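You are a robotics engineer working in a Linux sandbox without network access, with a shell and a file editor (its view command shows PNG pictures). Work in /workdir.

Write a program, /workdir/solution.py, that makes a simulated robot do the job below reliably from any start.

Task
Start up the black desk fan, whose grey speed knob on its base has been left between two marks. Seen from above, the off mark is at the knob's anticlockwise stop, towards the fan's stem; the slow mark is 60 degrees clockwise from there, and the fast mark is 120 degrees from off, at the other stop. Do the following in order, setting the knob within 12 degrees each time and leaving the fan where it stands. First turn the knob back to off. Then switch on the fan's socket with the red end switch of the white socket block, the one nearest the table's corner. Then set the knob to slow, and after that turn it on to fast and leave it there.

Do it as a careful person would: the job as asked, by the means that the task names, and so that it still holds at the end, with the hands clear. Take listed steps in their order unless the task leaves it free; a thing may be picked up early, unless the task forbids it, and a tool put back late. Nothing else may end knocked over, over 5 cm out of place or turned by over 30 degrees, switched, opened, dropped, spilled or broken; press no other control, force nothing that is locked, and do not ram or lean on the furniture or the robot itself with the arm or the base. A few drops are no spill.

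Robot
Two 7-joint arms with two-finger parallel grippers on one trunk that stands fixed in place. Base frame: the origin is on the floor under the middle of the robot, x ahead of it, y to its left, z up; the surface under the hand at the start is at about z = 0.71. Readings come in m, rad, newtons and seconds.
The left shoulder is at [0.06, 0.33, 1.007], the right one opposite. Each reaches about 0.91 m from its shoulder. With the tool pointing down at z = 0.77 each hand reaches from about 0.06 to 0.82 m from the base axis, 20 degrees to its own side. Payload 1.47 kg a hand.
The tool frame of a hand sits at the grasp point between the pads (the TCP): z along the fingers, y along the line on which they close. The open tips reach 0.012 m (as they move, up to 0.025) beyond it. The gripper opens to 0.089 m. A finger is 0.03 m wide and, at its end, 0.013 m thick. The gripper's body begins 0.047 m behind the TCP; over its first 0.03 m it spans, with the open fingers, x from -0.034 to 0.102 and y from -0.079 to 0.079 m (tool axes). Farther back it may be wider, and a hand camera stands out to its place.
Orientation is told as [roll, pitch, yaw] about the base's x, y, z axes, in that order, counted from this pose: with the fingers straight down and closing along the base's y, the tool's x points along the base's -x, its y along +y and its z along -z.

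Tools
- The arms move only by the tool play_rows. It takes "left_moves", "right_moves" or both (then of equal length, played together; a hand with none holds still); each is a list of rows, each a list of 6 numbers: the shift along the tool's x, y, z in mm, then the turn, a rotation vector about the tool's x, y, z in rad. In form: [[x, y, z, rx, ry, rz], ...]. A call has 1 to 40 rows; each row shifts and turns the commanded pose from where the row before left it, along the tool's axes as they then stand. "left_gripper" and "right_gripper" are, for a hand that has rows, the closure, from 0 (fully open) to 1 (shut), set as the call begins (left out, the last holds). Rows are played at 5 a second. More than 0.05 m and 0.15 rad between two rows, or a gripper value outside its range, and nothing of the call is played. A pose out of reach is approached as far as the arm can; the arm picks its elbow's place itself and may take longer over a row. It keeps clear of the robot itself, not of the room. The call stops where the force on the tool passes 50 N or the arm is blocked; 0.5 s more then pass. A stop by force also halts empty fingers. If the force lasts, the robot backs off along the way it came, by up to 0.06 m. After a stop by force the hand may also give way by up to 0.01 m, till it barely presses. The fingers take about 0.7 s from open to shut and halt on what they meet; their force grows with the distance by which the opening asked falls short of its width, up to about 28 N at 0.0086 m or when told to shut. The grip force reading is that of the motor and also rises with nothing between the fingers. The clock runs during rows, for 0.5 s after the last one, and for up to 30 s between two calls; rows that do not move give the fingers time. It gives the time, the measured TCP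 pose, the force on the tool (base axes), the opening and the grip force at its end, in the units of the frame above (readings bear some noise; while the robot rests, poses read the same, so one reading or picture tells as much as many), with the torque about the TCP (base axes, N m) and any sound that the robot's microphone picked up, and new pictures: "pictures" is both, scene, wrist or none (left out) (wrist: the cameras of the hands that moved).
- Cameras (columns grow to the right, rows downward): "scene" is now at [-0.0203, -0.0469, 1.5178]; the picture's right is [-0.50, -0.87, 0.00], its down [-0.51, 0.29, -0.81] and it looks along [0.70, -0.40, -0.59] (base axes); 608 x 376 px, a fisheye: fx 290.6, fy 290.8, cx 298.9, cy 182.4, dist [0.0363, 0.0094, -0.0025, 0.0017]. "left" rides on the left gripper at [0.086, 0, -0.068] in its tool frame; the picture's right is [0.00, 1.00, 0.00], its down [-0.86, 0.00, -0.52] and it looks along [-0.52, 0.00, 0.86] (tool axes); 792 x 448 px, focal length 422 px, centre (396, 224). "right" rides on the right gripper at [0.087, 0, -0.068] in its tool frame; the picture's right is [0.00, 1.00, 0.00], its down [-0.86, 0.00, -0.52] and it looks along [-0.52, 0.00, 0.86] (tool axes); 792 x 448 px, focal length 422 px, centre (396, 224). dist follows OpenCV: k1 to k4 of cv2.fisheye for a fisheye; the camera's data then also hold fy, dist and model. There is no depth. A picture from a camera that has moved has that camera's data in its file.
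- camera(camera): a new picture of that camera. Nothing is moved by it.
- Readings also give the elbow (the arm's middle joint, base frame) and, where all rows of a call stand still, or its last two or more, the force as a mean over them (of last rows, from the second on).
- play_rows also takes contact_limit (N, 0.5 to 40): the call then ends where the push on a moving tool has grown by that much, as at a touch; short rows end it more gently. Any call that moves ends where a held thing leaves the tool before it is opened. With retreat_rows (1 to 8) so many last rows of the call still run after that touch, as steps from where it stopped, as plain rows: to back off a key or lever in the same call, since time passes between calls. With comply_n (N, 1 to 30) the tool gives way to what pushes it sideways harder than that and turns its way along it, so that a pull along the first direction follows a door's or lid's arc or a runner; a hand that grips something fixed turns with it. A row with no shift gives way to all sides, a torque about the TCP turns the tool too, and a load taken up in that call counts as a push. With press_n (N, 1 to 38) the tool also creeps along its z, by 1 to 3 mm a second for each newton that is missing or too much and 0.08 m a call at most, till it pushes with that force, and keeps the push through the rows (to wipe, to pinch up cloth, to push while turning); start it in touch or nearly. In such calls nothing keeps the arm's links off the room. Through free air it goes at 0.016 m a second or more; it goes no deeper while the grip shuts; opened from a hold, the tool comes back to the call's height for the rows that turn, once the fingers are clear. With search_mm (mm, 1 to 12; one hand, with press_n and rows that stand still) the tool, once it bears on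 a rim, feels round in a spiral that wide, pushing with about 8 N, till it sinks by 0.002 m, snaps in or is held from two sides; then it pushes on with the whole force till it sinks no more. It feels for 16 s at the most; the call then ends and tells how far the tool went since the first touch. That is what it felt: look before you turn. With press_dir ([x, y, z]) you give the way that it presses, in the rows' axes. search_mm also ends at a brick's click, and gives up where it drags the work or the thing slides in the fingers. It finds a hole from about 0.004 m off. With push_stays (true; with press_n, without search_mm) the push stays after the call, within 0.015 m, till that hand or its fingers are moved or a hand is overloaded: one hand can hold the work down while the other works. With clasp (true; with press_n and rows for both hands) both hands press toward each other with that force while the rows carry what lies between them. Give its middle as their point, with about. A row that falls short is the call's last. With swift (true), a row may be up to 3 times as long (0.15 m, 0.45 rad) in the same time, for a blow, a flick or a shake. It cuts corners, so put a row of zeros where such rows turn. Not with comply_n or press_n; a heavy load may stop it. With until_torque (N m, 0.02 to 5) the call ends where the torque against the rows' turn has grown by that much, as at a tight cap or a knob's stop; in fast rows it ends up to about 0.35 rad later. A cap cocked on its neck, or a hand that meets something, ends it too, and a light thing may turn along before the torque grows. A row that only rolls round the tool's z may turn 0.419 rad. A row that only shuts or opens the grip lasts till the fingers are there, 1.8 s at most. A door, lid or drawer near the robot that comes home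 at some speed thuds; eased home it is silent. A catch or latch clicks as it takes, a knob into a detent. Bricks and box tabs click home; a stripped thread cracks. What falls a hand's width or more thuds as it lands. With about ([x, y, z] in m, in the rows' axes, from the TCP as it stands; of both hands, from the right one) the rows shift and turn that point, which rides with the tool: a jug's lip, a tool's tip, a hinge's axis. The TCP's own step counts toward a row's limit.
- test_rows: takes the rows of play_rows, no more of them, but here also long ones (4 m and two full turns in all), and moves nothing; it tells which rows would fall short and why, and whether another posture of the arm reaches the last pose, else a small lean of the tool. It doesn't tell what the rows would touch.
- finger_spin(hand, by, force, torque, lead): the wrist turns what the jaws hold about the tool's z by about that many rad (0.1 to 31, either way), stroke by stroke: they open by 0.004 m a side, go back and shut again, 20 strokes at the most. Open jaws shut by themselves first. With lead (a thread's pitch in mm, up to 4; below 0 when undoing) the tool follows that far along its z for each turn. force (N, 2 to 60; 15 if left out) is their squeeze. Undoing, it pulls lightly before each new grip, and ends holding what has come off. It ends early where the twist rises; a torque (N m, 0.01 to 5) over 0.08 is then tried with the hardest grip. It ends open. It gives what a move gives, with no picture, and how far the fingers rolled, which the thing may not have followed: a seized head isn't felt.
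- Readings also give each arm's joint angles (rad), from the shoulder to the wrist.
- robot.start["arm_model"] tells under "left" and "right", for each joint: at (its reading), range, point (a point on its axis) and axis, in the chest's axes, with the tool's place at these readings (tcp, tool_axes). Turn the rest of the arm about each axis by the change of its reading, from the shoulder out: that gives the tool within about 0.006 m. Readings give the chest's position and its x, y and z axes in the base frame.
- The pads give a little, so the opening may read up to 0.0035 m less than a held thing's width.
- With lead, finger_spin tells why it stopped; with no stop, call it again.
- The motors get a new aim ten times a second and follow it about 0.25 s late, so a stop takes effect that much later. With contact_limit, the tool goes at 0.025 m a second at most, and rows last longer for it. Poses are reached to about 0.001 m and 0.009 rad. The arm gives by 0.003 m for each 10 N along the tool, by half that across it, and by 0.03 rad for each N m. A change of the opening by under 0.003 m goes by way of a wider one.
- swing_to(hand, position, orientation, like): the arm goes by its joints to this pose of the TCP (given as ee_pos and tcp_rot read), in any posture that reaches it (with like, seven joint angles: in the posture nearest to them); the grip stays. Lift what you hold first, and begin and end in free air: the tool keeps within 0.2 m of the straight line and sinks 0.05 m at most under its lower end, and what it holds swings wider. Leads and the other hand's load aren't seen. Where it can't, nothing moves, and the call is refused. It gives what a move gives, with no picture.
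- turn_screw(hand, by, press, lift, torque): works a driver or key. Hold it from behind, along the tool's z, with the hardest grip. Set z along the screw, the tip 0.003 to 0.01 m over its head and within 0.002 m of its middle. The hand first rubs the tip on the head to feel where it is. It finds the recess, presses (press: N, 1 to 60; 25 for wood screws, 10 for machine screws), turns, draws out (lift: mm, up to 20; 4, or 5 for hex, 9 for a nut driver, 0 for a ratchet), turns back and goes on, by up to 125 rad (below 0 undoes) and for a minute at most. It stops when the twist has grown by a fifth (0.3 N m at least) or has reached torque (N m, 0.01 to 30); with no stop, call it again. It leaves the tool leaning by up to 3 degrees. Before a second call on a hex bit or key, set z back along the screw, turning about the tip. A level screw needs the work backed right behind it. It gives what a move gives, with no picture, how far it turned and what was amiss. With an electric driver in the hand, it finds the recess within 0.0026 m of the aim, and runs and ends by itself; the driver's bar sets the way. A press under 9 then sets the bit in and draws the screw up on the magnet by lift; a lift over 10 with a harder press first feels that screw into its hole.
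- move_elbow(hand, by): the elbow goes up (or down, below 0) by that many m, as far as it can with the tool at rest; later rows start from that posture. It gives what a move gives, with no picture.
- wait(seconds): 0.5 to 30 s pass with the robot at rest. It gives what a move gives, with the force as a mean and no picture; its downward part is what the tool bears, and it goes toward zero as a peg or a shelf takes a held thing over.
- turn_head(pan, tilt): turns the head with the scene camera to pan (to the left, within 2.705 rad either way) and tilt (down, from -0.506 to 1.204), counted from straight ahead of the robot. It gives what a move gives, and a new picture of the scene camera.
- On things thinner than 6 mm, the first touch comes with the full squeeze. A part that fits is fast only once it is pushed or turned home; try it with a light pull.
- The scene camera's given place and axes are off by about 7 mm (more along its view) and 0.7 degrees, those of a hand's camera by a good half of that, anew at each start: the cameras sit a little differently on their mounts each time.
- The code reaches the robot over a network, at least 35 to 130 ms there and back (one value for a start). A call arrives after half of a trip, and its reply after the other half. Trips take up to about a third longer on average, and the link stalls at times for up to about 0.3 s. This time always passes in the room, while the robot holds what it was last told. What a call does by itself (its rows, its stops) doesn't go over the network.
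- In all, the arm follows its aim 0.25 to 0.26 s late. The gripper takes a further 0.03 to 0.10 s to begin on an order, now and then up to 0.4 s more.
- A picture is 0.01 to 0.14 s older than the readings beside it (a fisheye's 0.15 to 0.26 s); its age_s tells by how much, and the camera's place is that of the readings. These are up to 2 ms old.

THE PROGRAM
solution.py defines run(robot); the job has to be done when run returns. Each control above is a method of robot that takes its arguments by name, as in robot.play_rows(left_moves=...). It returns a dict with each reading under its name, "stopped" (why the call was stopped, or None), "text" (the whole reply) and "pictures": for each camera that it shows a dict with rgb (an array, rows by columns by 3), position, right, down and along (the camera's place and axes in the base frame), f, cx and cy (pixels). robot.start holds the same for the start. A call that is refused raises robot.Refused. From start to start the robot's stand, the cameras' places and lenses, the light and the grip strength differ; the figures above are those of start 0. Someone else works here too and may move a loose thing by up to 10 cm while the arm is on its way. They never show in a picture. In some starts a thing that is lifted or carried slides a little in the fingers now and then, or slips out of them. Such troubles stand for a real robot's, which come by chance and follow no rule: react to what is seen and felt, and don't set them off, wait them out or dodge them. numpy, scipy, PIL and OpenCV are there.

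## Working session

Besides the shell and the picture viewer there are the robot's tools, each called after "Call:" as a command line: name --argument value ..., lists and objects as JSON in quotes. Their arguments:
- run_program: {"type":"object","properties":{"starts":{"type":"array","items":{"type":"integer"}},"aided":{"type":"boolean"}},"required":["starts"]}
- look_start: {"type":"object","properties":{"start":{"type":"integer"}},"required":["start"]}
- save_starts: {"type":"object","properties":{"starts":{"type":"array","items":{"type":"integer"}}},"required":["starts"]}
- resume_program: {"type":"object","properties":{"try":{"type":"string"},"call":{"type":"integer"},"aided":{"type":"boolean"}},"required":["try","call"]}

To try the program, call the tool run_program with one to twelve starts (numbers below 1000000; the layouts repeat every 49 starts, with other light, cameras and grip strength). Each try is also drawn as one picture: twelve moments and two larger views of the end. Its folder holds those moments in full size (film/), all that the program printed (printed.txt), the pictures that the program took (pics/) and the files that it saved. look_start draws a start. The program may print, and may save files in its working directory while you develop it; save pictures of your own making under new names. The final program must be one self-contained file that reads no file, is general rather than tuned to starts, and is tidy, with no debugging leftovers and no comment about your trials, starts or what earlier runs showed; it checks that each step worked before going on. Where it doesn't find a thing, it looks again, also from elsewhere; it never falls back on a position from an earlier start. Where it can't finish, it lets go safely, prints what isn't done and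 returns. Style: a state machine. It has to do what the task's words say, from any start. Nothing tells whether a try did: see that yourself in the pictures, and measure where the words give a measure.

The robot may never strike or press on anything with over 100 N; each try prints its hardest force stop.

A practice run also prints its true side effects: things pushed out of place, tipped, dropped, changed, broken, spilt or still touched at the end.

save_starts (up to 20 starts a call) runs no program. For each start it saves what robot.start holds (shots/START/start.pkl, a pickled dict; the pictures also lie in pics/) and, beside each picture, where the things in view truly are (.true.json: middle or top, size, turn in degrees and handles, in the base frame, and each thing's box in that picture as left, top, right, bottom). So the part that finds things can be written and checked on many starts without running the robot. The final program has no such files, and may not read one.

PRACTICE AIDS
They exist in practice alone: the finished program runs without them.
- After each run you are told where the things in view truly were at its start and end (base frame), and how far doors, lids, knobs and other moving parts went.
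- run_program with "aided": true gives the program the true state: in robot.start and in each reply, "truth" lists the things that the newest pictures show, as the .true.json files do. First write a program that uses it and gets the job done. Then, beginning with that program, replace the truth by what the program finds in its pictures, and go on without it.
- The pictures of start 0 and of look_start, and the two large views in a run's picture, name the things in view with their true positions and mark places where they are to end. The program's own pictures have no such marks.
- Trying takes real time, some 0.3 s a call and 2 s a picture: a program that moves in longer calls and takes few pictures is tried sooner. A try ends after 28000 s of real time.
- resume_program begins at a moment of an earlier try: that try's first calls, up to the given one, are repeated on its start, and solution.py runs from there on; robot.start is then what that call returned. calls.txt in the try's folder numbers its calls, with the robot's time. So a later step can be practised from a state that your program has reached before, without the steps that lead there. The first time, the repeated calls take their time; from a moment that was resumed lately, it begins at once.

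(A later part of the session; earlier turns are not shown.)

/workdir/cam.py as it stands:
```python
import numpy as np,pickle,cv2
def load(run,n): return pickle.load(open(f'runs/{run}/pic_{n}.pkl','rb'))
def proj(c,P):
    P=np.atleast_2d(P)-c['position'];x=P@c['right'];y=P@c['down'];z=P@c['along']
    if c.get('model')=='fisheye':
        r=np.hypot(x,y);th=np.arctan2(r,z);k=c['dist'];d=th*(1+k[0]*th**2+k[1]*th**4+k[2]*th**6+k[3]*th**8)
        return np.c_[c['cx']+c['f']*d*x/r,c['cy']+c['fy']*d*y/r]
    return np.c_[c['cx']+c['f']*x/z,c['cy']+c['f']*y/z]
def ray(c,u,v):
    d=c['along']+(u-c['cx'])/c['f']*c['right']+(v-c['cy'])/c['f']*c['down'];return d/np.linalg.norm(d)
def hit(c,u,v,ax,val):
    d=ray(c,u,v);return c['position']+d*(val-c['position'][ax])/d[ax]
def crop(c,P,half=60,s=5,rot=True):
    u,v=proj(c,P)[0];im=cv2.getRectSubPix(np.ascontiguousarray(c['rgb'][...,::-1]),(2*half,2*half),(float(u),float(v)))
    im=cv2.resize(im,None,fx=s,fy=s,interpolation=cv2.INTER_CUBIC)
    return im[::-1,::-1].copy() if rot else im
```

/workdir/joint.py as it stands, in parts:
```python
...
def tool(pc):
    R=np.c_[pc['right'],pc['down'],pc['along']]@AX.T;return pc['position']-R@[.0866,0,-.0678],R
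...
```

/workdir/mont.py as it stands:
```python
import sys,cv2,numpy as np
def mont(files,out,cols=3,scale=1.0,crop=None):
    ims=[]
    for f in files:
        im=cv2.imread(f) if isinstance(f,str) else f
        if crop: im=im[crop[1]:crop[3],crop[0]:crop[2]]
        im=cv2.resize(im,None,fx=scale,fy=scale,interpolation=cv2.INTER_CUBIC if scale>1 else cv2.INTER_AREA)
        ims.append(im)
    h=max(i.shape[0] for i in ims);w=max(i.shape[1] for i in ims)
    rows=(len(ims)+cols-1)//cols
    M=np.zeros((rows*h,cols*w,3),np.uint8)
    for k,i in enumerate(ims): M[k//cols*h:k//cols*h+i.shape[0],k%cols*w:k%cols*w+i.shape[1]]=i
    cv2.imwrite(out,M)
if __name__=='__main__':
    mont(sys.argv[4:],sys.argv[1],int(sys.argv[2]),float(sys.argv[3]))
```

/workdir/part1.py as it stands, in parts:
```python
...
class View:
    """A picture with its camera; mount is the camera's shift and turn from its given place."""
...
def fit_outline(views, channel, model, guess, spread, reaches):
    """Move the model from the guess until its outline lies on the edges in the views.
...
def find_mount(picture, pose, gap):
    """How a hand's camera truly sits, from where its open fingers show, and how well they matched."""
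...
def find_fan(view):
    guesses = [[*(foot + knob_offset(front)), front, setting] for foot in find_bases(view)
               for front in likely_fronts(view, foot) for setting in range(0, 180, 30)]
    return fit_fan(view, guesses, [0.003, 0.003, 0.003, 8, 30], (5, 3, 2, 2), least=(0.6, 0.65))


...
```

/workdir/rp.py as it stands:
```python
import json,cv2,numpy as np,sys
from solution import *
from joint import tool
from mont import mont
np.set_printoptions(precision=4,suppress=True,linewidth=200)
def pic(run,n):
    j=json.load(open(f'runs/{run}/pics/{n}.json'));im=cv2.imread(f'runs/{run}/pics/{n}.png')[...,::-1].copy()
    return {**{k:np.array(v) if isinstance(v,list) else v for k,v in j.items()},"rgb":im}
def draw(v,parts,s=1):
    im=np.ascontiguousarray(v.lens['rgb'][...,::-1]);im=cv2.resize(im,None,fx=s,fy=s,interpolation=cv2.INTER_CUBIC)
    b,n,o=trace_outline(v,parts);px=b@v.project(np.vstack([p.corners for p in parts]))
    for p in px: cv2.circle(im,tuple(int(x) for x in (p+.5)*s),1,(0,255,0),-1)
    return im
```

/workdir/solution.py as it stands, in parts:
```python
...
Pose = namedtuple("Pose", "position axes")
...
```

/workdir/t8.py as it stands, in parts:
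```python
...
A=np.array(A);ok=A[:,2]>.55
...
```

```bash
cd /workdir && wc -l solution.py && cat solution.py | sed -n 1,400p
```

```text
716 solution.py
"""Start up the desk fan: knob to off, socket switched on, knob to slow, knob to fast.

The head camera finds the fan and the row of switches. The hand cameras then fit outline
models of the fan and of the end switch, both to aim the fingers and to check every step.
The left hand turns the knob in short strokes from under the fan's cage; the right hand
presses the switch. Lengths are in metres, angles in degrees unless a name says otherwise.
"""

from collections import Counter, namedtuple
from enum import Enum, auto
from itertools import permutations, product

import cv2
import numpy as np
from scipy.ndimage import maximum_filter
from scipy.spatial.transform import Rotation

Pose = namedtuple("Pose", "position axes")
Part = namedtuple("Part", "corners contrast")
Fan = namedtuple("Fan", "knob front setting")
SwitchRow = namedtuple("SwitchRow", "end outward")
Switch = namedtuple("Switch", "pivot heading lean")
Step = namedtuple("Step", "name setting")

STEPS = (Step("turn the knob to off", 0), Step("switch on the fan's socket", None),
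         Step("set the knob to slow", 60), Step("turn the knob on to fast", 120))
KNOB_TOLERANCE = 6

UP = np.array([0.0, 0.0, 1.0])
TABLE_Z = 0.71

# The fan's knob stands on a round pedestal on the base, in front of the stem.
BASE_RADIUS = 0.1034
KNOB_OFFSET = 0.0645
KNOB_HEIGHT = 0.036

# A rocker switch: the height of its pivot over the table, and how far it leans either way.
ROCKER_HEIGHT = 0.037
ROCKER_LEAN = 10

# The robot.
TOOL_DOWN = np.diag([-1.0, 1.0, -1.0])
FINGER_HALF_WIDTH, FINGER_TIP = 0.015, 0.024
OPEN_GAP, LOOSE_GAP, PINCH_GAP = 0.089, 0.048, 0.028
TOUCH, GIVE = 4.0, 1.5  # N, both less than it takes to slide the fan
WRIST_RESERVE = 1.2  # rad by which the last joint winds back as the hand leans in
STILL = [0, 0, 0, 0, 0, 0]
HEAD_POSES = ((0, 0.8), (-0.35, 0.8), (0.35, 0.8), (0, 0.55), (0, 1.05))  # pan and tilt in rad

# The way to the knob; bearings count anticlockwise from the fan's front.
VIEW_BEARINGS = (45, 30, 55)
GRIP_BEARINGS = (18, 28, 35)
GRIP_TILT = 52
LONGEST_STROKE = 21
CLEAR_OF_CAGE = 0.14


# ---------------------------------------------------------------- geometry

def heading_of(vector):
    return np.degrees(np.arctan2(vector[1], vector[0]))


def toward(heading):
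    return np.array([np.cos(np.radians(heading)), np.sin(np.radians(heading)), 0.0])


def wrap(angle):
    return (angle + 180) % 360 - 180


def rotation(axis, angle):
    return Rotation.from_euler(axis, angle, degrees=True).as_matrix()


def ring(radius, height, count=48):
    angle = np.linspace(0, 2 * np.pi, count, endpoint=False)
    return np.c_[radius * np.cos(angle), radius * np.sin(angle), np.full(count, height)]


def box(xs, ys, zs):
    return np.array([[x, y, z] for x in xs for y in ys for z in zs])


# ---------------------------------------------------------------- outline models
# A model is a list of convex parts. A part's contrast is +1 where it is lighter than what
# lies round it, -1 where it is darker and 0 where it only hides the parts listed before it.

FINGER_SLABS = [box((-0.0147, 0.0147), (0.0, 0.004), (-0.045, 0.0122)),
                box((-0.0159, 0.0159), (0.003, 0.0069), (-0.045, 0.0108)),
                box((-0.0082, 0.0082), (0.003, 0.0136), (-0.045, 0.0012))]
FAN_BASE = np.vstack([ring(BASE_RADIUS, 0, 96), ring(BASE_RADIUS, 0.0124, 96), ring(0.03, 0.034)])
FAN_STEM = np.vstack([ring(0.022, 0.03, 16), ring(0.022, 0.2, 16)])
PEDESTAL = np.vstack([ring(0.034, -0.02, 24), ring(0.034, 0, 24)])
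KNOB_BODY = np.vstack([ring(0.0162, 0.0005), ring(0.0149, 0.0143)])
KNOB_FIN = np.vstack([box((-0.0148, 0.0148), (-0.0037, 0.0037), (0.015, 0.0251)),
                      box((-0.013, 0.013), (-0.003, 0.003), (0.0261,))])
ROCKER = box((-0.0175, 0.0175), (-0.0107, 0.0107), (-0.0012, 0.0058))


def knob_offset(front):
    return KNOB_OFFSET * toward(front) + KNOB_HEIGHT * UP


def base_model(foot):
    return [Part(FAN_BASE + foot, -1), Part(FAN_STEM + foot, 0)]


def knob_model(state):
    knob, front, setting = state[:3], state[3], state[4]
    return [Part(KNOB_BODY + knob, 1), Part(KNOB_FIN @ rotation("z", front - setting).T + knob, 1)]


def fan_model(state):
    knob, front = state[:3], state[3]
    return base_model(knob - knob_offset(front)) + [Part(PEDESTAL + knob, 0)] + knob_model(state)


def rocker_model(state):
    pivot, heading, lean = state[:3], state[3], state[4]
    return [Part(ROCKER @ (rotation("z", heading) @ rotation("y", lean)).T + pivot, 1)]


# ---------------------------------------------------------------- pictures

class View:
    """A picture with its camera; mount is the camera's shift and turn from its given place."""

    def __init__(self, picture, mount=(0, 0, 0, 0, 0, 0)):
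        self.lens = picture
        axes = np.c_[picture["right"], picture["down"], picture["along"]]
        self.axes = axes @ Rotation.from_rotvec(mount[3:]).as_matrix()
        self.position = picture["position"] + axes @ mount[:3]
        self.rgb = cv2.GaussianBlur(picture["rgb"].astype(np.float32), (0, 0), 0.6)
        self.rgb *= 1 / max(float(np.percentile(self.rgb, 90)), 1.0)
        self.light = self.rgb.mean(axis=2)
        self.red = (self.rgb[..., 0] - self.rgb[..., 1:].max(axis=2)) / (self.rgb[..., 0] + 0.15)

    def project(self, points):
        lens = self.lens
        local = (np.asarray(points) - self.position) @ self.axes
        side, depth = local[..., :2], local[..., 2:]
        if lens.get("model") == "fisheye":
            radius = np.linalg.norm(side, axis=-1, keepdims=True) + 1e-9
            angle = np.arctan2(radius, depth)
            flat = side / radius * angle * np.polyval([*lens["dist"][::-1], 1], angle ** 2)
        else:
            flat = side / np.maximum(depth, 1e-3)
        return flat * [lens["f"], lens.get("fy", lens["f"])] + [lens["cx"], lens["cy"]]

    def pixels_across(self, length, point):
        return length * self.lens["f"] / np.linalg.norm(point - self.position)

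    def sample(self, image, points):
        """The image at a 2D array of points of the room; NaN where they are out of the picture."""
        return read_pixels(image, self.project(points))


def read_pixels(image, pixels):
    return cv2.remap(image, pixels.astype(np.float32), None, cv2.INTER_LINEAR, borderValue=(np.nan,) * 3)


def level_grid(xs, ys, height):
    return np.stack(np.meshgrid(xs, ys, [height], indexing="ij"), axis=-1)[:, :, 0]


def trace_outline(view, parts, count=150):
    """Points on the model's visible outline, as blends of its corners, with the direction
    in which the picture should get lighter there and the part that each belongs to."""
    corners = view.project(np.vstack([part.corners for part in parts])).astype(np.float32)
    ends = np.cumsum([0] + [len(part.corners) for part in parts])
    hulls = [a + cv2.convexHull(corners[a:b], returnPoints=False).ravel() for a, b in zip(ends, ends[1:])]
    blends, normals, owners = [], [], []
    for index, (part, hull) in enumerate(zip(parts, hulls)):
        if not part.contrast:
            continue
        following = np.roll(hull, -1)
        sides = corners[following] - corners[hull]
        lengths = np.linalg.norm(sides, axis=1) + 1e-6
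        run = np.r_[0, np.cumsum(lengths)]
        spots = (np.arange(count) + 0.5) / count * run[-1]
        side = np.searchsorted(run, spots) - 1
        share = (spots - run[side]) / lengths[side]
        blend = np.zeros((count, len(corners)))
        blend[np.arange(count), hull[side]] = 1 - share
        blend[np.arange(count), following[side]] = share
        pixels = blend @ corners
        seen = np.all((pixels > 3) & (pixels < np.array(view.light.shape[::-1]) - 4), axis=1)
        for other, cover in enumerate(hulls):
            if other > index or (other < index and parts[other].contrast == part.contrast):
                seen &= [cv2.pointPolygonTest(corners[cover], tuple(p), True) < -1 for p in pixels]
        inward = sides[side][:, ::-1] * [-1, 1] / lengths[side, None]
        blends.append(blend[seen])
        normals.append(part.contrast * inward[seen])
        owners.append(np.full(seen.sum(), index))
    return np.vstack(blends), np.vstack(normals), np.concatenate(owners)


def find_edges(image, pixels, normals, reach):
    """How far along each normal the image rises most clearly, and a trust of 0 to 1 in that edge."""
    steps = np.arange(-reach - 1, reach + 1.1, 0.5)
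    profile = read_pixels(image, pixels[:, None] + steps[:, None] * normals[:, None])
    slope = np.nan_to_num(profile[:, 2:] - profile[:, :-2])
    peaks = (slope[:, 1:-1] >= slope[:, 2:]) & (slope[:, 1:-1] >= slope[:, :-2])
    clarity = slope[:, 1:-1] / (np.nan_to_num(np.abs(profile[:, 2:-2])) + 0.1)
    best = np.argmax(peaks * clarity * (1 - 0.5 * (steps[2:-2] / reach) ** 2), axis=1)
    each = np.arange(len(best))
    before, top, after = (slope[each, best + k] for k in range(3))
    nudge = np.clip(0.5 * (before - after) / np.minimum(before - 2 * top + after, -1e-6), -1, 1)
    return steps[best + 2] + 0.5 * nudge, peaks[each, best] * np.clip(top / 0.02 - 1, 0, 1)


def fit_outline(views, channel, model, guess, spread, reaches):
    """Move the model from the guess until its outline lies on the edges in the views.

    spread is the guess's uncertainty, reaches the search distance in pixels for each round.
    Returns the state and, for each part, the share of its outline that met an edge.
    """
    state, spread = np.array(guess, float), np.array(spread, float)
    for reach in reaches:
        parts = model(state)
        corners = np.vstack([part.corners for part in parts])
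        nudged = [np.vstack([part.corners for part in model(state + 0.01 * d)]) for d in np.diag(spread)]
        found = []
        for view in views:
            blend, normals, owner = trace_outline(view, parts)
            if not len(blend):
                return state, np.zeros(len(parts))
            pixels = blend @ view.project(corners)
            rates = np.array([np.sum((blend @ view.project(c) - pixels) * normals, axis=1) for c in nudged])
            found.append((rates.T / 0.01, owner, *find_edges(getattr(view, channel), pixels, normals, reach)))
        rates, owner, miss, trust = (np.concatenate(column) for column in zip(*found))
        step = np.zeros(len(state))
        for width in np.geomspace(reach, max(0.7, reach / 6), 8):
            weight = trust / (1 + ((miss - rates @ step) / width) ** 2) ** 2 / reach
            step = np.linalg.solve(rates.T @ (rates * weight[:, None]) + np.eye(len(state)),
                                   rates.T @ (weight * miss) - (state - guess) / spread)
        state = state + step * spread
    met = trust * (np.abs(miss - rates @ step) < 1.2)
    return state, np.array([met[owner == k].sum() / max(10, np.sum(owner == k)) for k in range(len(parts))])


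def best_outline(views, channel, model, guesses, spread, reaches):
    fits = [fit_outline(views, channel, model, guess, spread, reaches) for guess in guesses]
    return max(fits, key=lambda fit: fit[1].sum())


def find_mount(picture, pose, gap):
    """How a hand's camera truly sits, from where its open fingers show, and how well they matched."""
    view = View(picture)
    fingers = [((slab + [0, gap / 2, 0]) * [1, side, 1]) @ pose[1].T + pose[0]
               for side in (1, -1) for slab in FINGER_SLABS]

    def model(mount):
        axes = view.axes @ Rotation.from_rotvec(mount[3:]).as_matrix()
        place = view.position + view.axes @ mount[:3]
        return [Part((corners - place) @ axes @ view.axes.T + view.position, -1) for corners in fingers]

    spread = [0.003, 0.003, 0.005, 0.003, 0.003, 0.003]
    guesses = [[*shift, 0, 0, 0] for shift in box((-0.003, 0.003), (-0.003, 0.003), (-0.009, 0, 0.009))]
    rough, _ = best_outline([view], "light", model, guesses, spread, (20, 10, 4))
    mount, met = fit_outline([view], "light", model, [*rough[:3], 0, 0, 0], spread, (6, 3, 2))
    return mount, met.mean()


# ---------------------------------------------------------------- finding the fan

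def find_bases(view):
    """Where dark discs of the size of the fan's base stand on the table."""
    cell = 0.005
    grid = level_grid(np.arange(0.1, 1.3, cell), np.arange(-0.9, 0.9, cell), TABLE_Z + 0.008)
    dark = np.nan_to_num(np.clip((0.42 - view.sample(view.rgb.max(axis=2), grid)) / 0.1, -1, 1))
    radius = np.hypot(*np.mgrid[-27:28, -27:28]) * cell
    inside, outside = radius < BASE_RADIUS - 0.005, np.abs(radius - BASE_RADIUS - 0.017) < 0.012
    score = cv2.filter2D(dark, -1, inside / inside.sum() - outside / outside.sum())
    peaks = np.argwhere((score == maximum_filter(score, 21)) & (score > 0.5))
    for row, column in sorted(peaks, key=lambda peak: -score[tuple(peak)])[:5]:
        guess = [*grid[row, column, :2], TABLE_Z]
        reach = max(4, view.pixels_across(0.02, guess))
        foot, met = fit_outline([view], "light", base_model, guess, [0.01, 0.01, 0.004], (reach, reach / 2, 2, 2))
        if met[0] > 0.45:
            yield foot


def likely_fronts(view, foot):
    """The headings from the base's middle at which a light round thing stands on the dark base."""
    fronts = np.arange(0, 360, 2.0)
    knobs = np.array([foot + knob_offset(front) for front in fronts])
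    spokes = np.array([toward(heading_of(view.position - foot) + turn) for turn in range(-110, 111, 10)])
    on_knob = view.sample(view.light, knobs[:, None] + 0.011 * spokes + 0.005 * UP)
    beside_knob = view.sample(view.light, knobs[:, None] + 0.021 * spokes)
    score = np.nan_to_num(np.percentile(on_knob - beside_knob, 20, axis=1), nan=-1)
    peaks = np.flatnonzero((score == maximum_filter(score, 11, mode="wrap")) & (score > 0))
    return fronts[peaks[np.argsort(-score[peaks])][:3]]


def find_fan(view):
    """The fan whose base and knob both fit the view, or None; its setting is None if the fin is unclear."""
    fits = []
    for foot in find_bases(view):
        for front, setting in product(likely_fronts(view, foot), range(0, 180, 30)):
            guess = [*(foot + knob_offset(front)), front, setting]
            state, (base, _, _, body, fin) = fit_outline([view], "light", fan_model, guess,
                                                         [0.003, 0.003, 0.003, 8, 30], (5, 3, 2, 2))
            if base > 0.6 and body > 0.65:
                reading = (state[4] + 30) % 180 - 30 if fin > 0.75 else None
                fits.append((base + body + fin, Fan(state[:3], state[3], reading)))
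    return max(fits, key=lambda fit: fit[0])[1] if fits else None


def refind_knob(view, fan):
    """The fan with its knob placed anew from close by; None if the knob isn't where it was."""
    state, met = fit_outline([view], "light", knob_model, [*fan.knob, fan.front, fan.setting],
                             [0.002, 0.002, 0.002, 0.5, 3], (12, 6, 3, 2))
    return fan._replace(knob=state[:3]) if met.mean() > 0.55 else None


# ---------------------------------------------------------------- finding the switch

def red_spots(view, cell):
    """The middles of the red patches of a rocker's size that lie on something white."""
    xs, ys = np.arange(0.1, 1.0, cell), np.arange(-0.7, 0.7, cell)
    grid = level_grid(xs, ys, TABLE_Z + ROCKER_HEIGHT + 0.004)
    red = (np.nan_to_num(view.sample(view.red, grid)) > 0.2).astype(np.uint8)
    red = cv2.morphologyEx(red, cv2.MORPH_CLOSE, np.ones((2 * round(0.004 / cell) + 1,) * 2))
    _, _, stats, middles = cv2.connectedComponentsWithStats(red)
    spots = []
    for area, (column, row) in zip(stats[1:, cv2.CC_STAT_AREA] * cell ** 2, middles[1:]):
        spot = grid[0, 0] + [row * cell, column * cell, 0]
        around = np.nan_to_num(view.sample(view.rgb, [spot + ring(0.03, 0)])[0])
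        if 3e-4 < area < 1.8e-3 and np.median(around.min(axis=1)) > 0.4:
            spots.append(spot)
    return spots


def floor_beyond(view, spot, outward):
    """The share of the strip beyond a switch that has not the table's colour; None if it isn't in view."""
    strip = box(np.arange(0.1, 0.4, 0.01), np.arange(-0.05, 0.051, 0.01), (TABLE_Z - spot[2],))
    colours = view.sample(view.rgb, [strip @ rotation("z", heading_of(outward)).T + spot])[0]
    white = np.nanmedian(view.sample(view.rgb, [spot + ring(0.03, 0)])[0], axis=0)
    colours = colours[np.isfinite(colours).all(axis=1)] / white
    if len(colours) < len(strip) / 2:
        return None
    return np.mean(np.ptp(colours, axis=1) > 0.15 * colours.max(axis=1))


def find_switch_row(view):
    """The end of the evenly spaced row of red switches beyond which the table soon ends."""
    spots, row = red_spots(view, 0.002), []
    for first, second in permutations(spots, 2):
        pitch, chain = second - first, [first, second]
        while 0.05 < np.linalg.norm(pitch) < 0.13:
            onward = [s for s in spots if np.linalg.norm(s - chain[-1] - pitch) < 0.012]
            if not onward:
                break
            chain.append(onward[0])
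        row = max(row, chain, key=len)
    if len(row) < 3:
        return None
    along = toward(heading_of(row[-1] - row[0]))
    ends = [SwitchRow(row[-1], along), SwitchRow(row[0], -along)]
    floors = [floor_beyond(view, *end) for end in ends]
    if None in floors or abs(floors[0] - floors[1]) < 0.3:
        return None
    return ends[int(np.argmax(floors))]


def find_end_switch(view, row):
    """The last switch of the row in a hand camera's view from above, or None."""
    spots = [s for s in red_spots(view, 0.001) if np.linalg.norm(np.cross(s - row.end, row.outward)) < 0.05]
    if len(spots) < 2:
        return None
    spots.sort(key=lambda spot: spot @ row.outward)
    return SwitchRow(spots[-1], toward(heading_of(spots[-1] - spots[0])))


def read_rocker(views, row):
    """The end switch from two views: its heading points to its I mark, and it leans above 0 when on."""
    guesses = [[*(row.end - 0.004 * UP), heading_of(row.outward) + 90, lean] for lean in (-ROCKER_LEAN, ROCKER_LEAN)]
    state, met = best_outline(views, "red", rocker_model, guesses, [0.005, 0.005, 0.005, 3, 10], (20, 10, 5, 3, 2, 2))
    pivot, heading, lean = state[:3], state[3], state[4]
    face = rotation("z", heading) @ rotation("y", lean)
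    middle_line = box(np.linspace(0.004, 0.013, 10), (0,), (0.0058,))
    redness = [views[0].sample(views[0].red, [(middle_line * [end, 1, 1]) @ face.T + pivot]).mean() for end in (1, -1)]
    if met[0] < 0.6 or abs(redness[0] - redness[1]) < 0.1 or abs(lean) < ROCKER_LEAN / 3:
        return None
    return Switch(pivot, heading, lean) if redness[0] < redness[1] else Switch(pivot, heading + 180, -lean)


# ---------------------------------------------------------------- the hands

def pointing(heading, tilt):
    """Tool axes with the wrist leaning from upright toward the heading, the camera on its lower side."""
    return rotation("z", heading) @ rotation("y", tilt) @ np.diag([1.0, -1.0, -1.0])


def viewing_pose(fan, bearing, back=0.0):
    """The camera looks down on the knob past the cage; bearing counts from the fan's front."""
    heading = fan.front + bearing
    return Pose(fan.knob + (0.153 + back) * toward(heading) + (0.146 + back / 3) * UP, pointing(heading, 15))
```

```bash
cd /workdir && cat solution.py | sed -n 400,800p; cat t8.py; ls runs
```

```text
    return Pose(fan.knob + (0.153 + back) * toward(heading) + (0.146 + back / 3) * UP, pointing(heading, 15))


def gripping_pose(fan, bearing, back=0.0):
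    """The hand slants in under the cage, the lowest corners of its pads just over the pedestal."""
    axes = pointing(fan.front + bearing, GRIP_TILT)
    return Pose(fan.knob + 0.004 * UP - axes @ [FINGER_HALF_WIDTH, 0, FINGER_TIP + back], axes)


def rows_through(pose, goals, step):
    rows = []
    for goal in goals:
        shift = goal.position - pose.position
        turn = Rotation.from_matrix(pose.axes.T @ goal.axes).as_rotvec()
        count = int(np.ceil(max(np.linalg.norm(shift) / step, np.linalg.norm(turn) / 0.12, 1)))
        for done in np.arange(count) / count:
            axes = pose.axes @ Rotation.from_rotvec(turn * done).as_matrix()
            rows.append((np.r_[1000 * axes.T @ shift, turn] / count).tolist())
        pose = goal
    return rows


class Hand:
    def __init__(self, robot, side):
        self.robot, self.side, self.reply = robot, side, robot.start
        self.mount, self.mount_match = np.zeros(6), 0.5

    def reading(self, name):
        return self.reply[f"{self.side}_{name}"]

    @property
    def pose(self):
        turn = Rotation.from_euler("xyz", self.reading("tcp_rot")).as_matrix()
        return Pose(np.array(self.reading("ee_pos")), turn @ TOOL_DOWN)

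    @property
    def heading(self):
        return heading_of(self.pose.axes[:, 0])

    def play(self, rows, gap=None, **options):
        """Play the rows; False if they were stopped."""
        if gap is not None:
            options[f"{self.side}_gripper"] = 1 - gap / OPEN_GAP
        for first in range(0, len(rows), 40):
            self.reply = self.robot.play_rows(**{f"{self.side}_moves": rows[first:first + 40]}, **options)
            if self.reply["stopped"]:
                return False
        return True

    def move(self, *goals, step=0.03, **options):
        """Go through the poses in straight lines; False if the tool didn't arrive."""
        played = self.play(rows_through(self.pose, goals, step), **options)
        return played and np.linalg.norm(self.pose.position - goals[-1].position) < 0.008

    def ease(self, *goals, **options):
        """As move, but slowly, and ending at the lightest touch."""
        return self.move(*goals, contact_limit=TOUCH, **options)

    def can_reach(self, *goals):
        rows = rows_through(self.pose, goals, 0.03)
        return "fall short" not in self.robot.test_rows(**{f"{self.side}_moves": rows})["text"]

    def roll_to(self, heading):
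        """Roll the upright tool to the heading, the way round that leaves the wrist room to lean in."""
        short_way = np.radians(wrap(self.heading - heading))
        wrist = self.reading("joint angles")[6]
        roll = min(short_way + 2 * np.pi * np.array([-1, 0, 1]), key=lambda r: abs(wrist - r - WRIST_RESERVE))
        count = int(abs(roll) / 0.4) + 1
        return self.play([[0, 0, 0, 0, 0, float(roll / count)]] * count)

    def turn_about(self, point, angle):
        """Swing the tool anticlockwise round the upright line through the point, giving way to what it holds."""
        position, axes = self.pose
        count = int(abs(angle) / 2.5) + 1
        row = [0, 0, 0, *(axes.T @ UP * np.radians(angle) / count).tolist()]
        return self.play([row] * count, about=(axes.T @ (point - position)).tolist(), comply_n=GIVE)

    def look(self):
        """Settle and take a picture; open fingers in it also tell how the camera sits."""
        self.play([STILL], pictures="wrist")
        picture, gap = self.reply["pictures"][self.side], self.reading("finger_gap")
        if self.mount_match < 0.8 and gap > OPEN_GAP - 0.002:
            mount, match = find_mount(picture, self.pose, gap)
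            if match > self.mount_match:
                self.mount, self.mount_match = mount, match
        return View(picture, self.mount)


# ---------------------------------------------------------------- the state machine

class State(Enum):
    NEXT_STEP = auto()
    SURVEY = auto()
    SEEK_FAN = auto()
    READ_KNOB = auto()
    REACH_KNOB = auto()
    STROKE = auto()
    LEAVE_KNOB = auto()
    READ_SWITCH = auto()
    PRESS_SWITCH = auto()
    CLEAR = auto()
    END = auto()


# How often a state may be entered within one step of the job, and what it means if that isn't enough.
PATIENCE = {
    State.SURVEY: (3, "the fan or its switch can't be made out"),
    State.SEEK_FAN: (8, "the hand's camera doesn't find the fan"),
    State.READ_KNOB: (12, "the knob can't be read"),
    State.REACH_KNOB: (5, "the knob doesn't come to its mark"),
    State.READ_SWITCH: (8, "the switch can't be read"),
    State.PRESS_SWITCH: (3, "the switch doesn't go on"),
}


class CannotFinish(Exception):
    pass


class FanJob:
    """Each state is the method of the same name; it returns the state that follows."""

    def __init__(self, robot):
        self.robot = robot
        self.left, self.right = Hand(robot, "left"), Hand(robot, "right")
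        self.steps = list(STEPS)
        self.visits = Counter()
        self.fan = self.row = self.switch = None
        self.strokes, self.bearing, self.at_knob = [], 0.0, False

    def run(self):
        state = State.NEXT_STEP
        while state is not State.END:
            try:
                self.count_visit(state)
                state = getattr(self, state.name.lower())()
            except (CannotFinish, self.robot.Refused) as trouble:
                print(f"Stopping: {trouble}")
                state = State.END if state is State.CLEAR else State.CLEAR
        for step in self.steps:
            print(f"Not done: {step.name}")

    def count_visit(self, state):
        self.visits[state] += 1
        if state in PATIENCE and self.visits[state] > PATIENCE[state][0]:
            raise CannotFinish(PATIENCE[state][1])

    def step_done(self, evidence):
        print(f"Done: {self.steps.pop(0).name} ({evidence})")
        self.visits.clear()
        return State.NEXT_STEP

    def next_step(self):
        if not self.steps:
            return State.CLEAR
        if self.steps[0].setting is None:
            return State.READ_SWITCH if self.row else State.SURVEY
        if not self.fan:
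            return State.SURVEY
        close_by = np.linalg.norm(self.left.pose.position - self.fan.knob) < 0.25
        return State.READ_KNOB if close_by else State.SEEK_FAN

    # -- finding things from afar

    def park(self, hand, wider=0.0):
        side = 1 if hand is self.left else -1
        place = np.array([0.39, side * (0.35 + wider), TABLE_Z + 0.34])
        if not hand.move(Pose(place, pointing(hand.heading, 0)), gap=OPEN_GAP) and hand.reply["stopped"]:
            raise CannotFinish(f"the {hand.side} hand's way is blocked")

    def overviews(self):
        for pan, tilt in HEAD_POSES:
            yield View(self.robot.turn_head(pan=pan, tilt=tilt)["pictures"]["scene"])
        yield self.left.look()
        yield self.right.look()

    def survey(self):
        for hand in (self.left, self.right):
            self.park(hand, wider=0.07 * (self.visits[State.SURVEY] - 1))
        self.fan = self.row = None
        for view in self.overviews():
            self.fan = self.fan or find_fan(view)
            self.row = self.row or find_switch_row(view)
            if self.fan and self.row:
                break
        return State.NEXT_STEP

    # -- the knob

    def seek_fan(self):
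        """Look from far enough off that it is safe even if the fan has been moved."""
        bearing = VIEW_BEARINGS[(self.visits[State.SEEK_FAN] - 1) % len(VIEW_BEARINGS)]
        if self.left.pose.axes[2, 2] < -0.99 and not self.left.roll_to(self.fan.front + bearing):
            return State.SURVEY
        if not self.left.ease(viewing_pose(self.fan, bearing, back=0.14), gap=OPEN_GAP):
            return State.SURVEY
        fan = find_fan(self.left.look())
        if not fan:
            return State.SURVEY
        self.fan = fan
        return State.READ_KNOB

    def read_knob(self):
        expected = self.fan
        for bearing in VIEW_BEARINGS:
            if not self.left.ease(viewing_pose(expected, bearing), gap=OPEN_GAP):
                return State.SEEK_FAN
            fan = find_fan(self.left.look())
            if not fan:
                return State.SEEK_FAN
            self.fan = fan
            if np.linalg.norm(fan.knob - expected.knob) > 0.02:
                return State.SEEK_FAN
            if fan.setting is not None:
                if abs(fan.setting - self.steps[0].setting) < KNOB_TOLERANCE:
                    return self.step_done(f"it reads {round(fan.setting)} degrees")
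                return State.REACH_KNOB
        return State.SEEK_FAN

    def lowest_bearing(self):
        """The bearing nearest the fan's front, where the cage leaves most room, that is well within reach."""
        farther = self.fan._replace(knob=self.fan.knob + 0.006 * toward(heading_of(self.fan.knob)))
        for low in GRIP_BEARINGS:
            arc = [gripping_pose(farther, bearing) for bearing in np.linspace(low, low + LONGEST_STROKE, 4)]
            if self.left.can_reach(gripping_pose(farther, low, back=CLEAR_OF_CAGE), *arc):
                return low
        raise CannotFinish("the knob is out of reach")

    def reach_knob(self):
        anticlockwise = self.fan.setting - self.steps[0].setting
        count = int(abs(anticlockwise) / LONGEST_STROKE) + 1
        self.strokes = [anticlockwise / count] * count
        self.bearing = self.lowest_bearing() + max(0, -self.strokes[0])
        if not self.left.ease(gripping_pose(self.fan, self.bearing, back=CLEAR_OF_CAGE), gap=LOOSE_GAP):
            return State.SEEK_FAN
        self.at_knob = True
        if not self.left.ease(gripping_pose(self.fan, self.bearing, back=0.05)):
            return State.LEAVE_KNOB
        fan = refind_knob(self.left.look(), self.fan)
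        if not fan:
            return State.LEAVE_KNOB
        self.fan = fan
        return State.STROKE

    def stroke(self):
        """Bring the loose fingers round the knob, pinch it lightly, turn it and let go."""
        angle = self.strokes.pop()
        now = wrap(self.left.heading - self.fan.front)
        way = np.linspace(now, self.bearing, int(abs(now - self.bearing) / 3) + 2)[1:]
        if not self.left.ease(*(gripping_pose(self.fan, bearing) for bearing in way)):
            return State.LEAVE_KNOB
        pinched = self.left.play([STILL] * 5, gap=PINCH_GAP, comply_n=GIVE)
        held = pinched and PINCH_GAP + 0.001 < self.left.reading("finger_gap") < PINCH_GAP + 0.008
        turned = held and self.left.turn_about(self.fan.knob, angle)
        self.left.play([STILL], gap=LOOSE_GAP)
        return State.STROKE if turned and self.strokes else State.LEAVE_KNOB

    def leave_knob(self):
        bearing = wrap(self.left.heading - self.fan.front)
        if not self.left.ease(gripping_pose(self.fan, bearing, back=CLEAR_OF_CAGE)):
            position, axes = self.left.pose
            if not self.left.ease(Pose(position + 0.1 * toward(self.fan.front), axes)):
                raise CannotFinish("the left hand's way back from the knob is blocked")
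        self.at_knob = False
        return State.READ_KNOB

    # -- the switch

    def over_switch(self, place, out, height):
        """The hand upright over a place, its x along the rocker and toward the robot, moved out that way."""
        heading = heading_of(self.row.outward) + 90
        if toward(heading) @ place > 0:
            heading += 180
        return Pose(place + out * toward(heading) + height * UP, pointing(heading, 0))

    def read_switch(self):
        for higher in (0.0, 0.04):
            if not self.right.move(self.over_switch(self.row.end, -0.02, 0.155 + higher), gap=OPEN_GAP):
                break
            above = self.right.look()
            row = find_end_switch(above, self.row)
            if not row:
                continue
            self.row = row
            if not self.right.move(self.over_switch(row.end, 0.06, 0.085 + higher)):
                break
            self.switch = read_rocker([above, self.right.look()], row)
            if self.switch and self.switch.lean > 0:
                self.park(self.right)
                return self.step_done("its I end is down")
            if self.switch:
                return State.PRESS_SWITCH
        return State.SURVEY

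    def press_switch(self):
        """Push the I end down with the edge of the shut fingers, a little harder at each attempt."""
        spot = self.switch.pivot + (0.009 + FINGER_HALF_WIDTH) * toward(self.switch.heading) + FINGER_TIP * UP
        if self.right.move(self.over_switch(spot, 0, 0.026), gap=0):
            push = TOUCH * self.visits[State.PRESS_SWITCH]
            self.right.move(self.over_switch(spot, 0, -0.001), step=0.001, contact_limit=push)
        position, axes = self.right.pose
        self.right.move(Pose(position + 0.06 * UP, axes))
        return State.READ_SWITCH

    # -- the end

    def clear(self):
        if self.at_knob:
            self.left.play([STILL], gap=LOOSE_GAP)
            self.leave_knob()
        self.park(self.left)
        self.park(self.right)
        return State.END


def run(robot):
    FanJob(robot).run()
from rp import *
from cam import load
from devlib import truth
rng=np.random.default_rng(0);A=[]
for s in (0,1,2,8,16,27):
    d=load(f'010_start{s}','far');m,q=find_mount(d['pic'],tool(d['pic']),.089)
    for i in range(4):
        d=load(f'010_start{s}',f'p{i+1}');t=truth(d,'desk fan speed dial');K=np.array(t['pivot']);K[1]=np.floor(K[1]*20)/20+.0055;v=View(d['pic'],m)
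        for j in range(40):
            o=toward(rng.uniform(0,360))*rng.uniform(0,.1 if j%2 else .025)
            st,met=fit_outline([v],'light',knob_model,[*(K+o),90,t['now']],[.002]*3+[.5,3],(12,6,3,2));A.append((np.linalg.norm(o),np.linalg.norm(st[:3]-K),met.mean()))
A=np.array(A);ok=A[:,2]>.55
print('accepted',ok.sum(),'worst errors mm',np.sort(A[ok,1])[-6:]*1000,'best match among wrong',np.sort(A[A[:,1]>.005,2])[-5:],'rejected small offsets',np.sort(A[~ok,0])[:5]*1000)
002_start1
005_start4
006_start4
007_start2
007_start3
008_start1
008_start11
008_start13
008_start18
008_start2
008_start23
008_start3
008_start5
008_start6
008_start8
009_start3
010_start0
010_start1
010_start16
010_start2
010_start27
010_start8
011_start53
012_start101
012_start102
012_start103
012_start104
012_start105
012_start106
```

```bash
cd /workdir && cp solution.py sol_v2.py && python3 - <<'E'
s=open('solution.py').read()
s=s.replace("if met.mean() > 0.55 else None","if met.mean() > 0.65 and met.min() > 0.5 else None")
open('solution.py','w').write(s)
t=open('t8.py').read()
t=t.replace("met.mean()))","met.mean(),met.min()))").replace("ok=A[:,2]>.55","ok=(A[:,2]>.65)&(A[:,3]>.5)")
t+="\ng=A[:,1]<.003\nprint('true matches: mean min',np.sort(A[g,2])[:6],'min min',np.sort(A[g,3])[:6]);print('wrong min',np.sort(A[A[:,1]>.005,3])[-6:])\n"
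open('t8.py','w').write(t)
E
python3 t8.py; cat rp.py; cat runs/012_start101/calls.txt | cut -c1-170 | head -90; cat runs/012_start101/printed.txt
```

```text
accepted 244 worst errors mm [1.8622 1.9822 2.0004 2.0139 2.0909 2.1176] best match among wrong [0.5544 0.555  0.5859 0.5879 0.5951] rejected small offsets [4.7954 5.0388 5.5693 5.6625 5.8815]
true matches: mean min [0.4035 0.4269 0.4287 0.4299 0.5639 0.5682] min min [0.292  0.3178 0.3268 0.3486 0.4592 0.534 ]
wrong min [0.4184 0.4387 0.4509 0.4546 0.4694 0.4763]
import json,cv2,numpy as np,sys
from solution import *
from joint import tool
from mont import mont
np.set_printoptions(precision=4,suppress=True,linewidth=200)
def pic(run,n):
    j=json.load(open(f'runs/{run}/pics/{n}.json'));im=cv2.imread(f'runs/{run}/pics/{n}.png')[...,::-1].copy()
    return {**{k:np.array(v) if isinstance(v,list) else v for k,v in j.items()},"rgb":im}
def draw(v,parts,s=1):
    im=np.ascontiguousarray(v.lens['rgb'][...,::-1]);im=cv2.resize(im,None,fx=s,fy=s,interpolation=cv2.INTER_CUBIC)
    b,n,o=trace_outline(v,parts);px=b@v.project(np.vstack([p.corners for p in parts]))
    for p in px: cv2.circle(im,tuple(int(x) for x in (p+.5)*s),1,(0,255,0),-1)
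    return im
1 2.0 s play_rows
2 3.9 s play_rows
3 5.2 s turn_head
4 9.5 s play_rows
5 22.0 s play_rows
6 22.8 s play_rows
7 32.4 s play_rows
8 33.1 s play_rows
9 34.1 s test_rows
10 34.2 s test_rows
11 37.2 s play_rows
12 41.4 s play_rows
13 42.2 s play_rows
14 44.9 s play_rows
15 46.6 s play_rows
16 48.6 s play_rows
17 49.5 s play_rows
18 51.2 s play_rows
19 53.0 s play_rows
20 54.9 s play_rows
21 55.9 s play_rows
22 62.0 s play_rows
23 64.4 s play_rows
24 65.1 s play_rows
25 69.1 s play_rows
26 69.8 s play_rows
27 72.5 s play_rows
28 73.3 s play_rows
29 74.3 s play_rows
30 78.8 s play_rows
31 79.9 s play_rows
32 81.1 s play_rows
33 82.0 s play_rows
34 83.6 s play_rows
35 84.4 s play_rows
36 87.8 s play_rows
37 88.8 s play_rows
38 89.5 s play_rows
39 90.5 s test_rows
40 90.6 s test_rows
41 92.9 s play_rows
42 97.1 s play_rows
43 97.8 s play_rows
44 100.5 s play_rows
45 102.4 s play_rows
46 104.8 s play_rows
47 105.7 s play_rows
48 107.8 s play_rows
49 109.5 s play_rows
50 111.9 s play_rows
51 112.8 s play_rows
52 115.0 s play_rows
53 116.8 s play_rows
54 119.1 s play_rows
55 120.0 s play_rows
56 126.3 s play_rows
57 129.3 s play_rows
58 130.0 s play_rows
59 132.0 s play_rows
60 132.7 s play_rows
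61 134.0 s test_rows
62 134.1 s test_rows
63 136.5 s play_rows
64 140.7 s play_rows
65 141.4 s play_rows
66 144.1 s play_rows
67 145.8 s play_rows
68 148.0 s play_rows
69 148.9 s play_rows
70 151.0 s play_rows
71 152.8 s play_rows
72 154.9 s play_rows
73 155.9 s play_rows
74 158.0 s play_rows
75 159.8 s play_rows
76 161.9 s play_rows
77 162.8 s play_rows
78 169.1 s play_rows
79 172.1 s play_rows
80 172.8 s play_rows
81 177.4 s play_rows
82 178.1 s play_rows
Done: turn the knob to off (it reads 0 degrees)
Done: switch on the fan's socket (its I end is down)
Done: set the knob to slow (it reads 60 degrees)
Done: turn the knob on to fast (it reads 118 degrees)
```

```bash
cd /workdir && cat t7.py; ls runs/012_start101/pics | head -60; ls runs/012_start101
```

```text
from rp import *
from cam import load
from devlib import truth
def show(f,v,K):
    st,met=fit_outline([v],'light',knob_model,[*f.knob,f.front,f.setting],[.002]*3+[.5,3],(12,6,3,2));print('  ',((f.knob-K)*1000).round(1),((st[:3]-K)*1000).round(1),met.round(2))
R='011_start53'
p=pic(R,'007_left');m,q=find_mount(p,Pose(*tool(p)),.089)
for a,b in (('010','015'),('019','025'),('029','034'),('038','044')):
    show(find_fan(View(pic(R,a+'_left'),m)),View(pic(R,b+'_left'),m),np.array([.78,.0055,.746]))
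for s in (0,1,2,8,16,27):
    d=load(f'010_start{s}','far');m,q=find_mount(d['pic'],tool(d['pic']),.089);print(s,q)
    for i in range(4):
        f=find_fan(View(load(f'010_start{s}',f'v{i}')['pic'],m));d=load(f'010_start{s}',f'p{i+1}');K=np.array(truth(d,'desk fan speed dial')['pivot']);K[1]=np.floor(K[1]*20)/20+.0055
        v=View(d['pic'],m);show(f,v,K)
        if i==0:
            print('   displaced',[(lambda r:r and ((r.knob-K)*1000).round(1).tolist())(refind_knob(v,f._replace(knob=f.knob+np.array(o)/1000))) for o in ((5,0,0),(-8,0,0),(0,8,0),(0,-15,0),(15,0,0),(0,30,0),(0,-40,0),(30,30,0),(-60,0,0))])
000_left.json
000_left.png
000_right.json
000_right.png
000_scene.json
000_scene.png
003_scene.json
003_scene.png
007_left.json
007_left.png
010_left.json
010_left.png
016_left.json
016_left.png
030_left.json
030_left.png
033_right.json
033_right.png
035_right.json
035_right.png
042_right.json
042_right.png
044_right.json
044_right.png
048_left.json
048_left.png
054_left.json
054_left.png
073_left.json
073_left.png
075_left.json
075_left.png
081_left.json
081_left.png
100_left.json
100_left.png
calls.txt
film
film.png
pics
printed.txt
solution.py
```

View /workdir/start0/pics/000_scene.png

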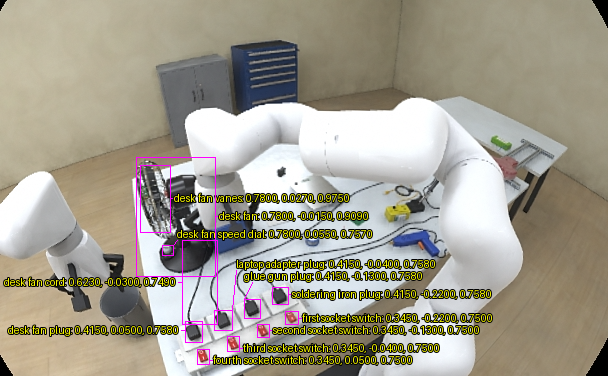

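```bash
cd /workdir && cat > t9.py <<'E'
from rp import *
import glob,os,sys
for R in sorted(sum((glob.glob(f'runs/{a}*') for a in sys.argv[1:]),[])):
    R=os.path.basename(R)
    L=sorted(os.path.basename(f)[:-4] for f in glob.glob(f'runs/{R}/pics/*_left.png'))[1:]
    p=pic(R,L[0]);m,q=find_mount(p,Pose(*tool(p)),.089);f=None;out=[]
    for n in L:
        p=pic(R,n);v=View(p,m)
        if p['position'][2]<.80 and f:
            st,met=fit_outline([v],'light',knob_model,[*f.knob,f.front,f.setting],[.002]*3+[.5,3],(12,6,3,2));out.append((met.round(2).tolist(),((st[:3]-f.knob)*1000).round(1).tolist()))
        else: f=find_fan(v)
    print(R,round(q,2),out)
E
python3 t9.py 012; python3 t7.py
```

```text
012_start101 0.95 [([0.99, 0.96], [0.0, -0.5, -0.4]), ([0.84, 0.75], [0.5, -0.2, -0.8]), ([0.84, 0.68], [0.3, -0.0, -0.2])]
012_start102 0.95 [([0.99, 0.96], [0.4, -0.2, 1.1]), ([0.89, 0.91], [0.8, -0.7, 0.7]), ([0.86, 0.92], [0.6, -0.4, 1.3])]
012_start103 0.92 [([0.99, 0.97], [0.3, -0.4, 0.2]), ([0.92, 0.93], [0.2, -0.4, 0.0]), ([0.94, 0.95], [0.1, -0.1, 0.1])]
012_start104 0.94 [([1.0, 0.96], [-0.2, -0.4, 1.1]), ([0.86, 0.9], [-0.5, -0.4, 1.0]), ([0.88, 0.9], [-0.7, -0.5, 1.1])]
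012_start105 0.93 [([0.99, 0.95], [1.1, 0.6, 0.3]), ([0.88, 0.76], [1.1, 0.4, 0.6]), ([0.88, 0.91], [1.3, 0.3, 0.3])]
012_start106 0.95 [([1.0, 0.96], [0.6, 0.2, 0.0]), ([0.72, 0.71], [0.1, 1.0, -0.2]), ([0.75, 0.68], [0.4, 0.5, 0.2])]
   [-0.6 -1.   1.1] [-0.3  0.   0.7] [0.98 0.97]
   [-0.9 -0.6  1.3] [-0.3  0.1  0.8] [0.99 0.97]
   [-0.7 -1.2  0.9] [-0.5  0.1  0.6] [0.98 0.97]
   [-0.8 -0.7  1.2] [-0.3  0.1  0.7] [0.97 0.96]
0 0.909925686468087
   [-1.5 -0.6 -0.6] [ 0.1 -0.3  0.3] [0.99 0.98]
   displaced [[0.1, -0.4, 0.2], None, [-0.1, 0.4, 0.4], None, None, None, None, None, None]
   [ 0.1  0.2 -1.2] [ 0.1 -0.3 -0.3] [0.94 0.96]
   [-0.3  0.  -0.3] [-0.7 -0.4 -0.2] [0.87 0.93]
   [-0.6 -0.3 -0.6] [-0.5  0.2  0.2] [1.   0.97]
1 0.9574175824175825
   [-0.  -0.4 -0.2] [-0.1 -0.5 -0. ] [1.   0.96]
   displaced [[-0.0, -0.6, -0.0], None, [-0.2, 0.2, 0.1], [0.3, -1.8, -0.3], None, None, None, None, None]
   [-0.  -0.6 -0.6] [ 0.5 -0.5 -0.3] [0.88 0.94]
   [-0.4 -0.3 -0.9] [ 0.3 -0.1  0.1] [0.86 0.91]
   [-0.3 -0.5 -0.3] [ 0.  -0.4 -0. ] [0.98 0.95]
2 0.9200219075070303
   [-0.9 -0.7  0.9] [-0.6 -0.4  0.4] [1.   0.97]
   displaced [[-0.5, -0.5, 0.4], None, [-0.7, 0.2, 0.5], [-0.2, -1.6, 0.2], None, None, None, None, None]
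   [-1.4 -0.7  0. ] [-0.4 -0.2  0.2] [0.97 0.97]
   [-1.5 -0.4 -0.1] [-0.4 -0.3  0.7] [0.89 0.9 ]
   [-1.4 -1.3  0.1] [-0.5 -0.1  0.7] [0.95 0.96]
8 0.9366820995624249
   [-0.3 -0.8  0.6] [-0.3 -0.4  0.2] [1.   0.95]
   displaced [[-0.2, -0.5, 0.2], None, [-0.6, 0.1, 0.3], None, None, None, None, None, None]
   [-0.8 -0.1  0.1] [-0.1 -0.8  0.3] [0.68 0.81]
   [-0.7 -1.   0.4] [-0.5 -0.3  0.7] [0.76 0.87]
   [-0.7 -1.1 -0.1] [-0.3 -0.6  0.2] [0.78 0.84]
16 0.9587643162395412
   [ 0.2  0.3 -0.3] [-0.  -0.1  0.1] [0.98 0.96]
   displaced [[0.0, -0.2, 0.1], None, [-0.2, 0.6, 0.2], [0.4, -1.4, -0.1], None, None, None, None, None]
   [ 0.4  0.1 -0.7] [-0.2 -0.4 -0.1] [0.89 0.97]
   [-0.2  0.4 -0.4] [-0.3  0.   0.1] [0.88 0.93]
   [-1.3 -0.9 -1.2] [-0.3 -0.3  0.5] [1.   0.95]
27 0.937379314574815
   [-0.5 -0.2 -0.4] [ 0.1 -0.9  0.3] [1.   0.96]
   displaced [[0.2, -1.0, 0.3], None, [-0.1, -0.4, 0.4], None, None, None, None, None, None]
   [-0.5 -0.7 -0.2] [-0.1 -0.9 -0.1] [0.83 0.84]
   [-0.8 -0.3 -0.5] [ 0.1 -1.   0.1] [0.84 0.81]
   [-0.5 -1.  -0.7] [ 0.4 -1.   0.6] [0.83 0.83]
```

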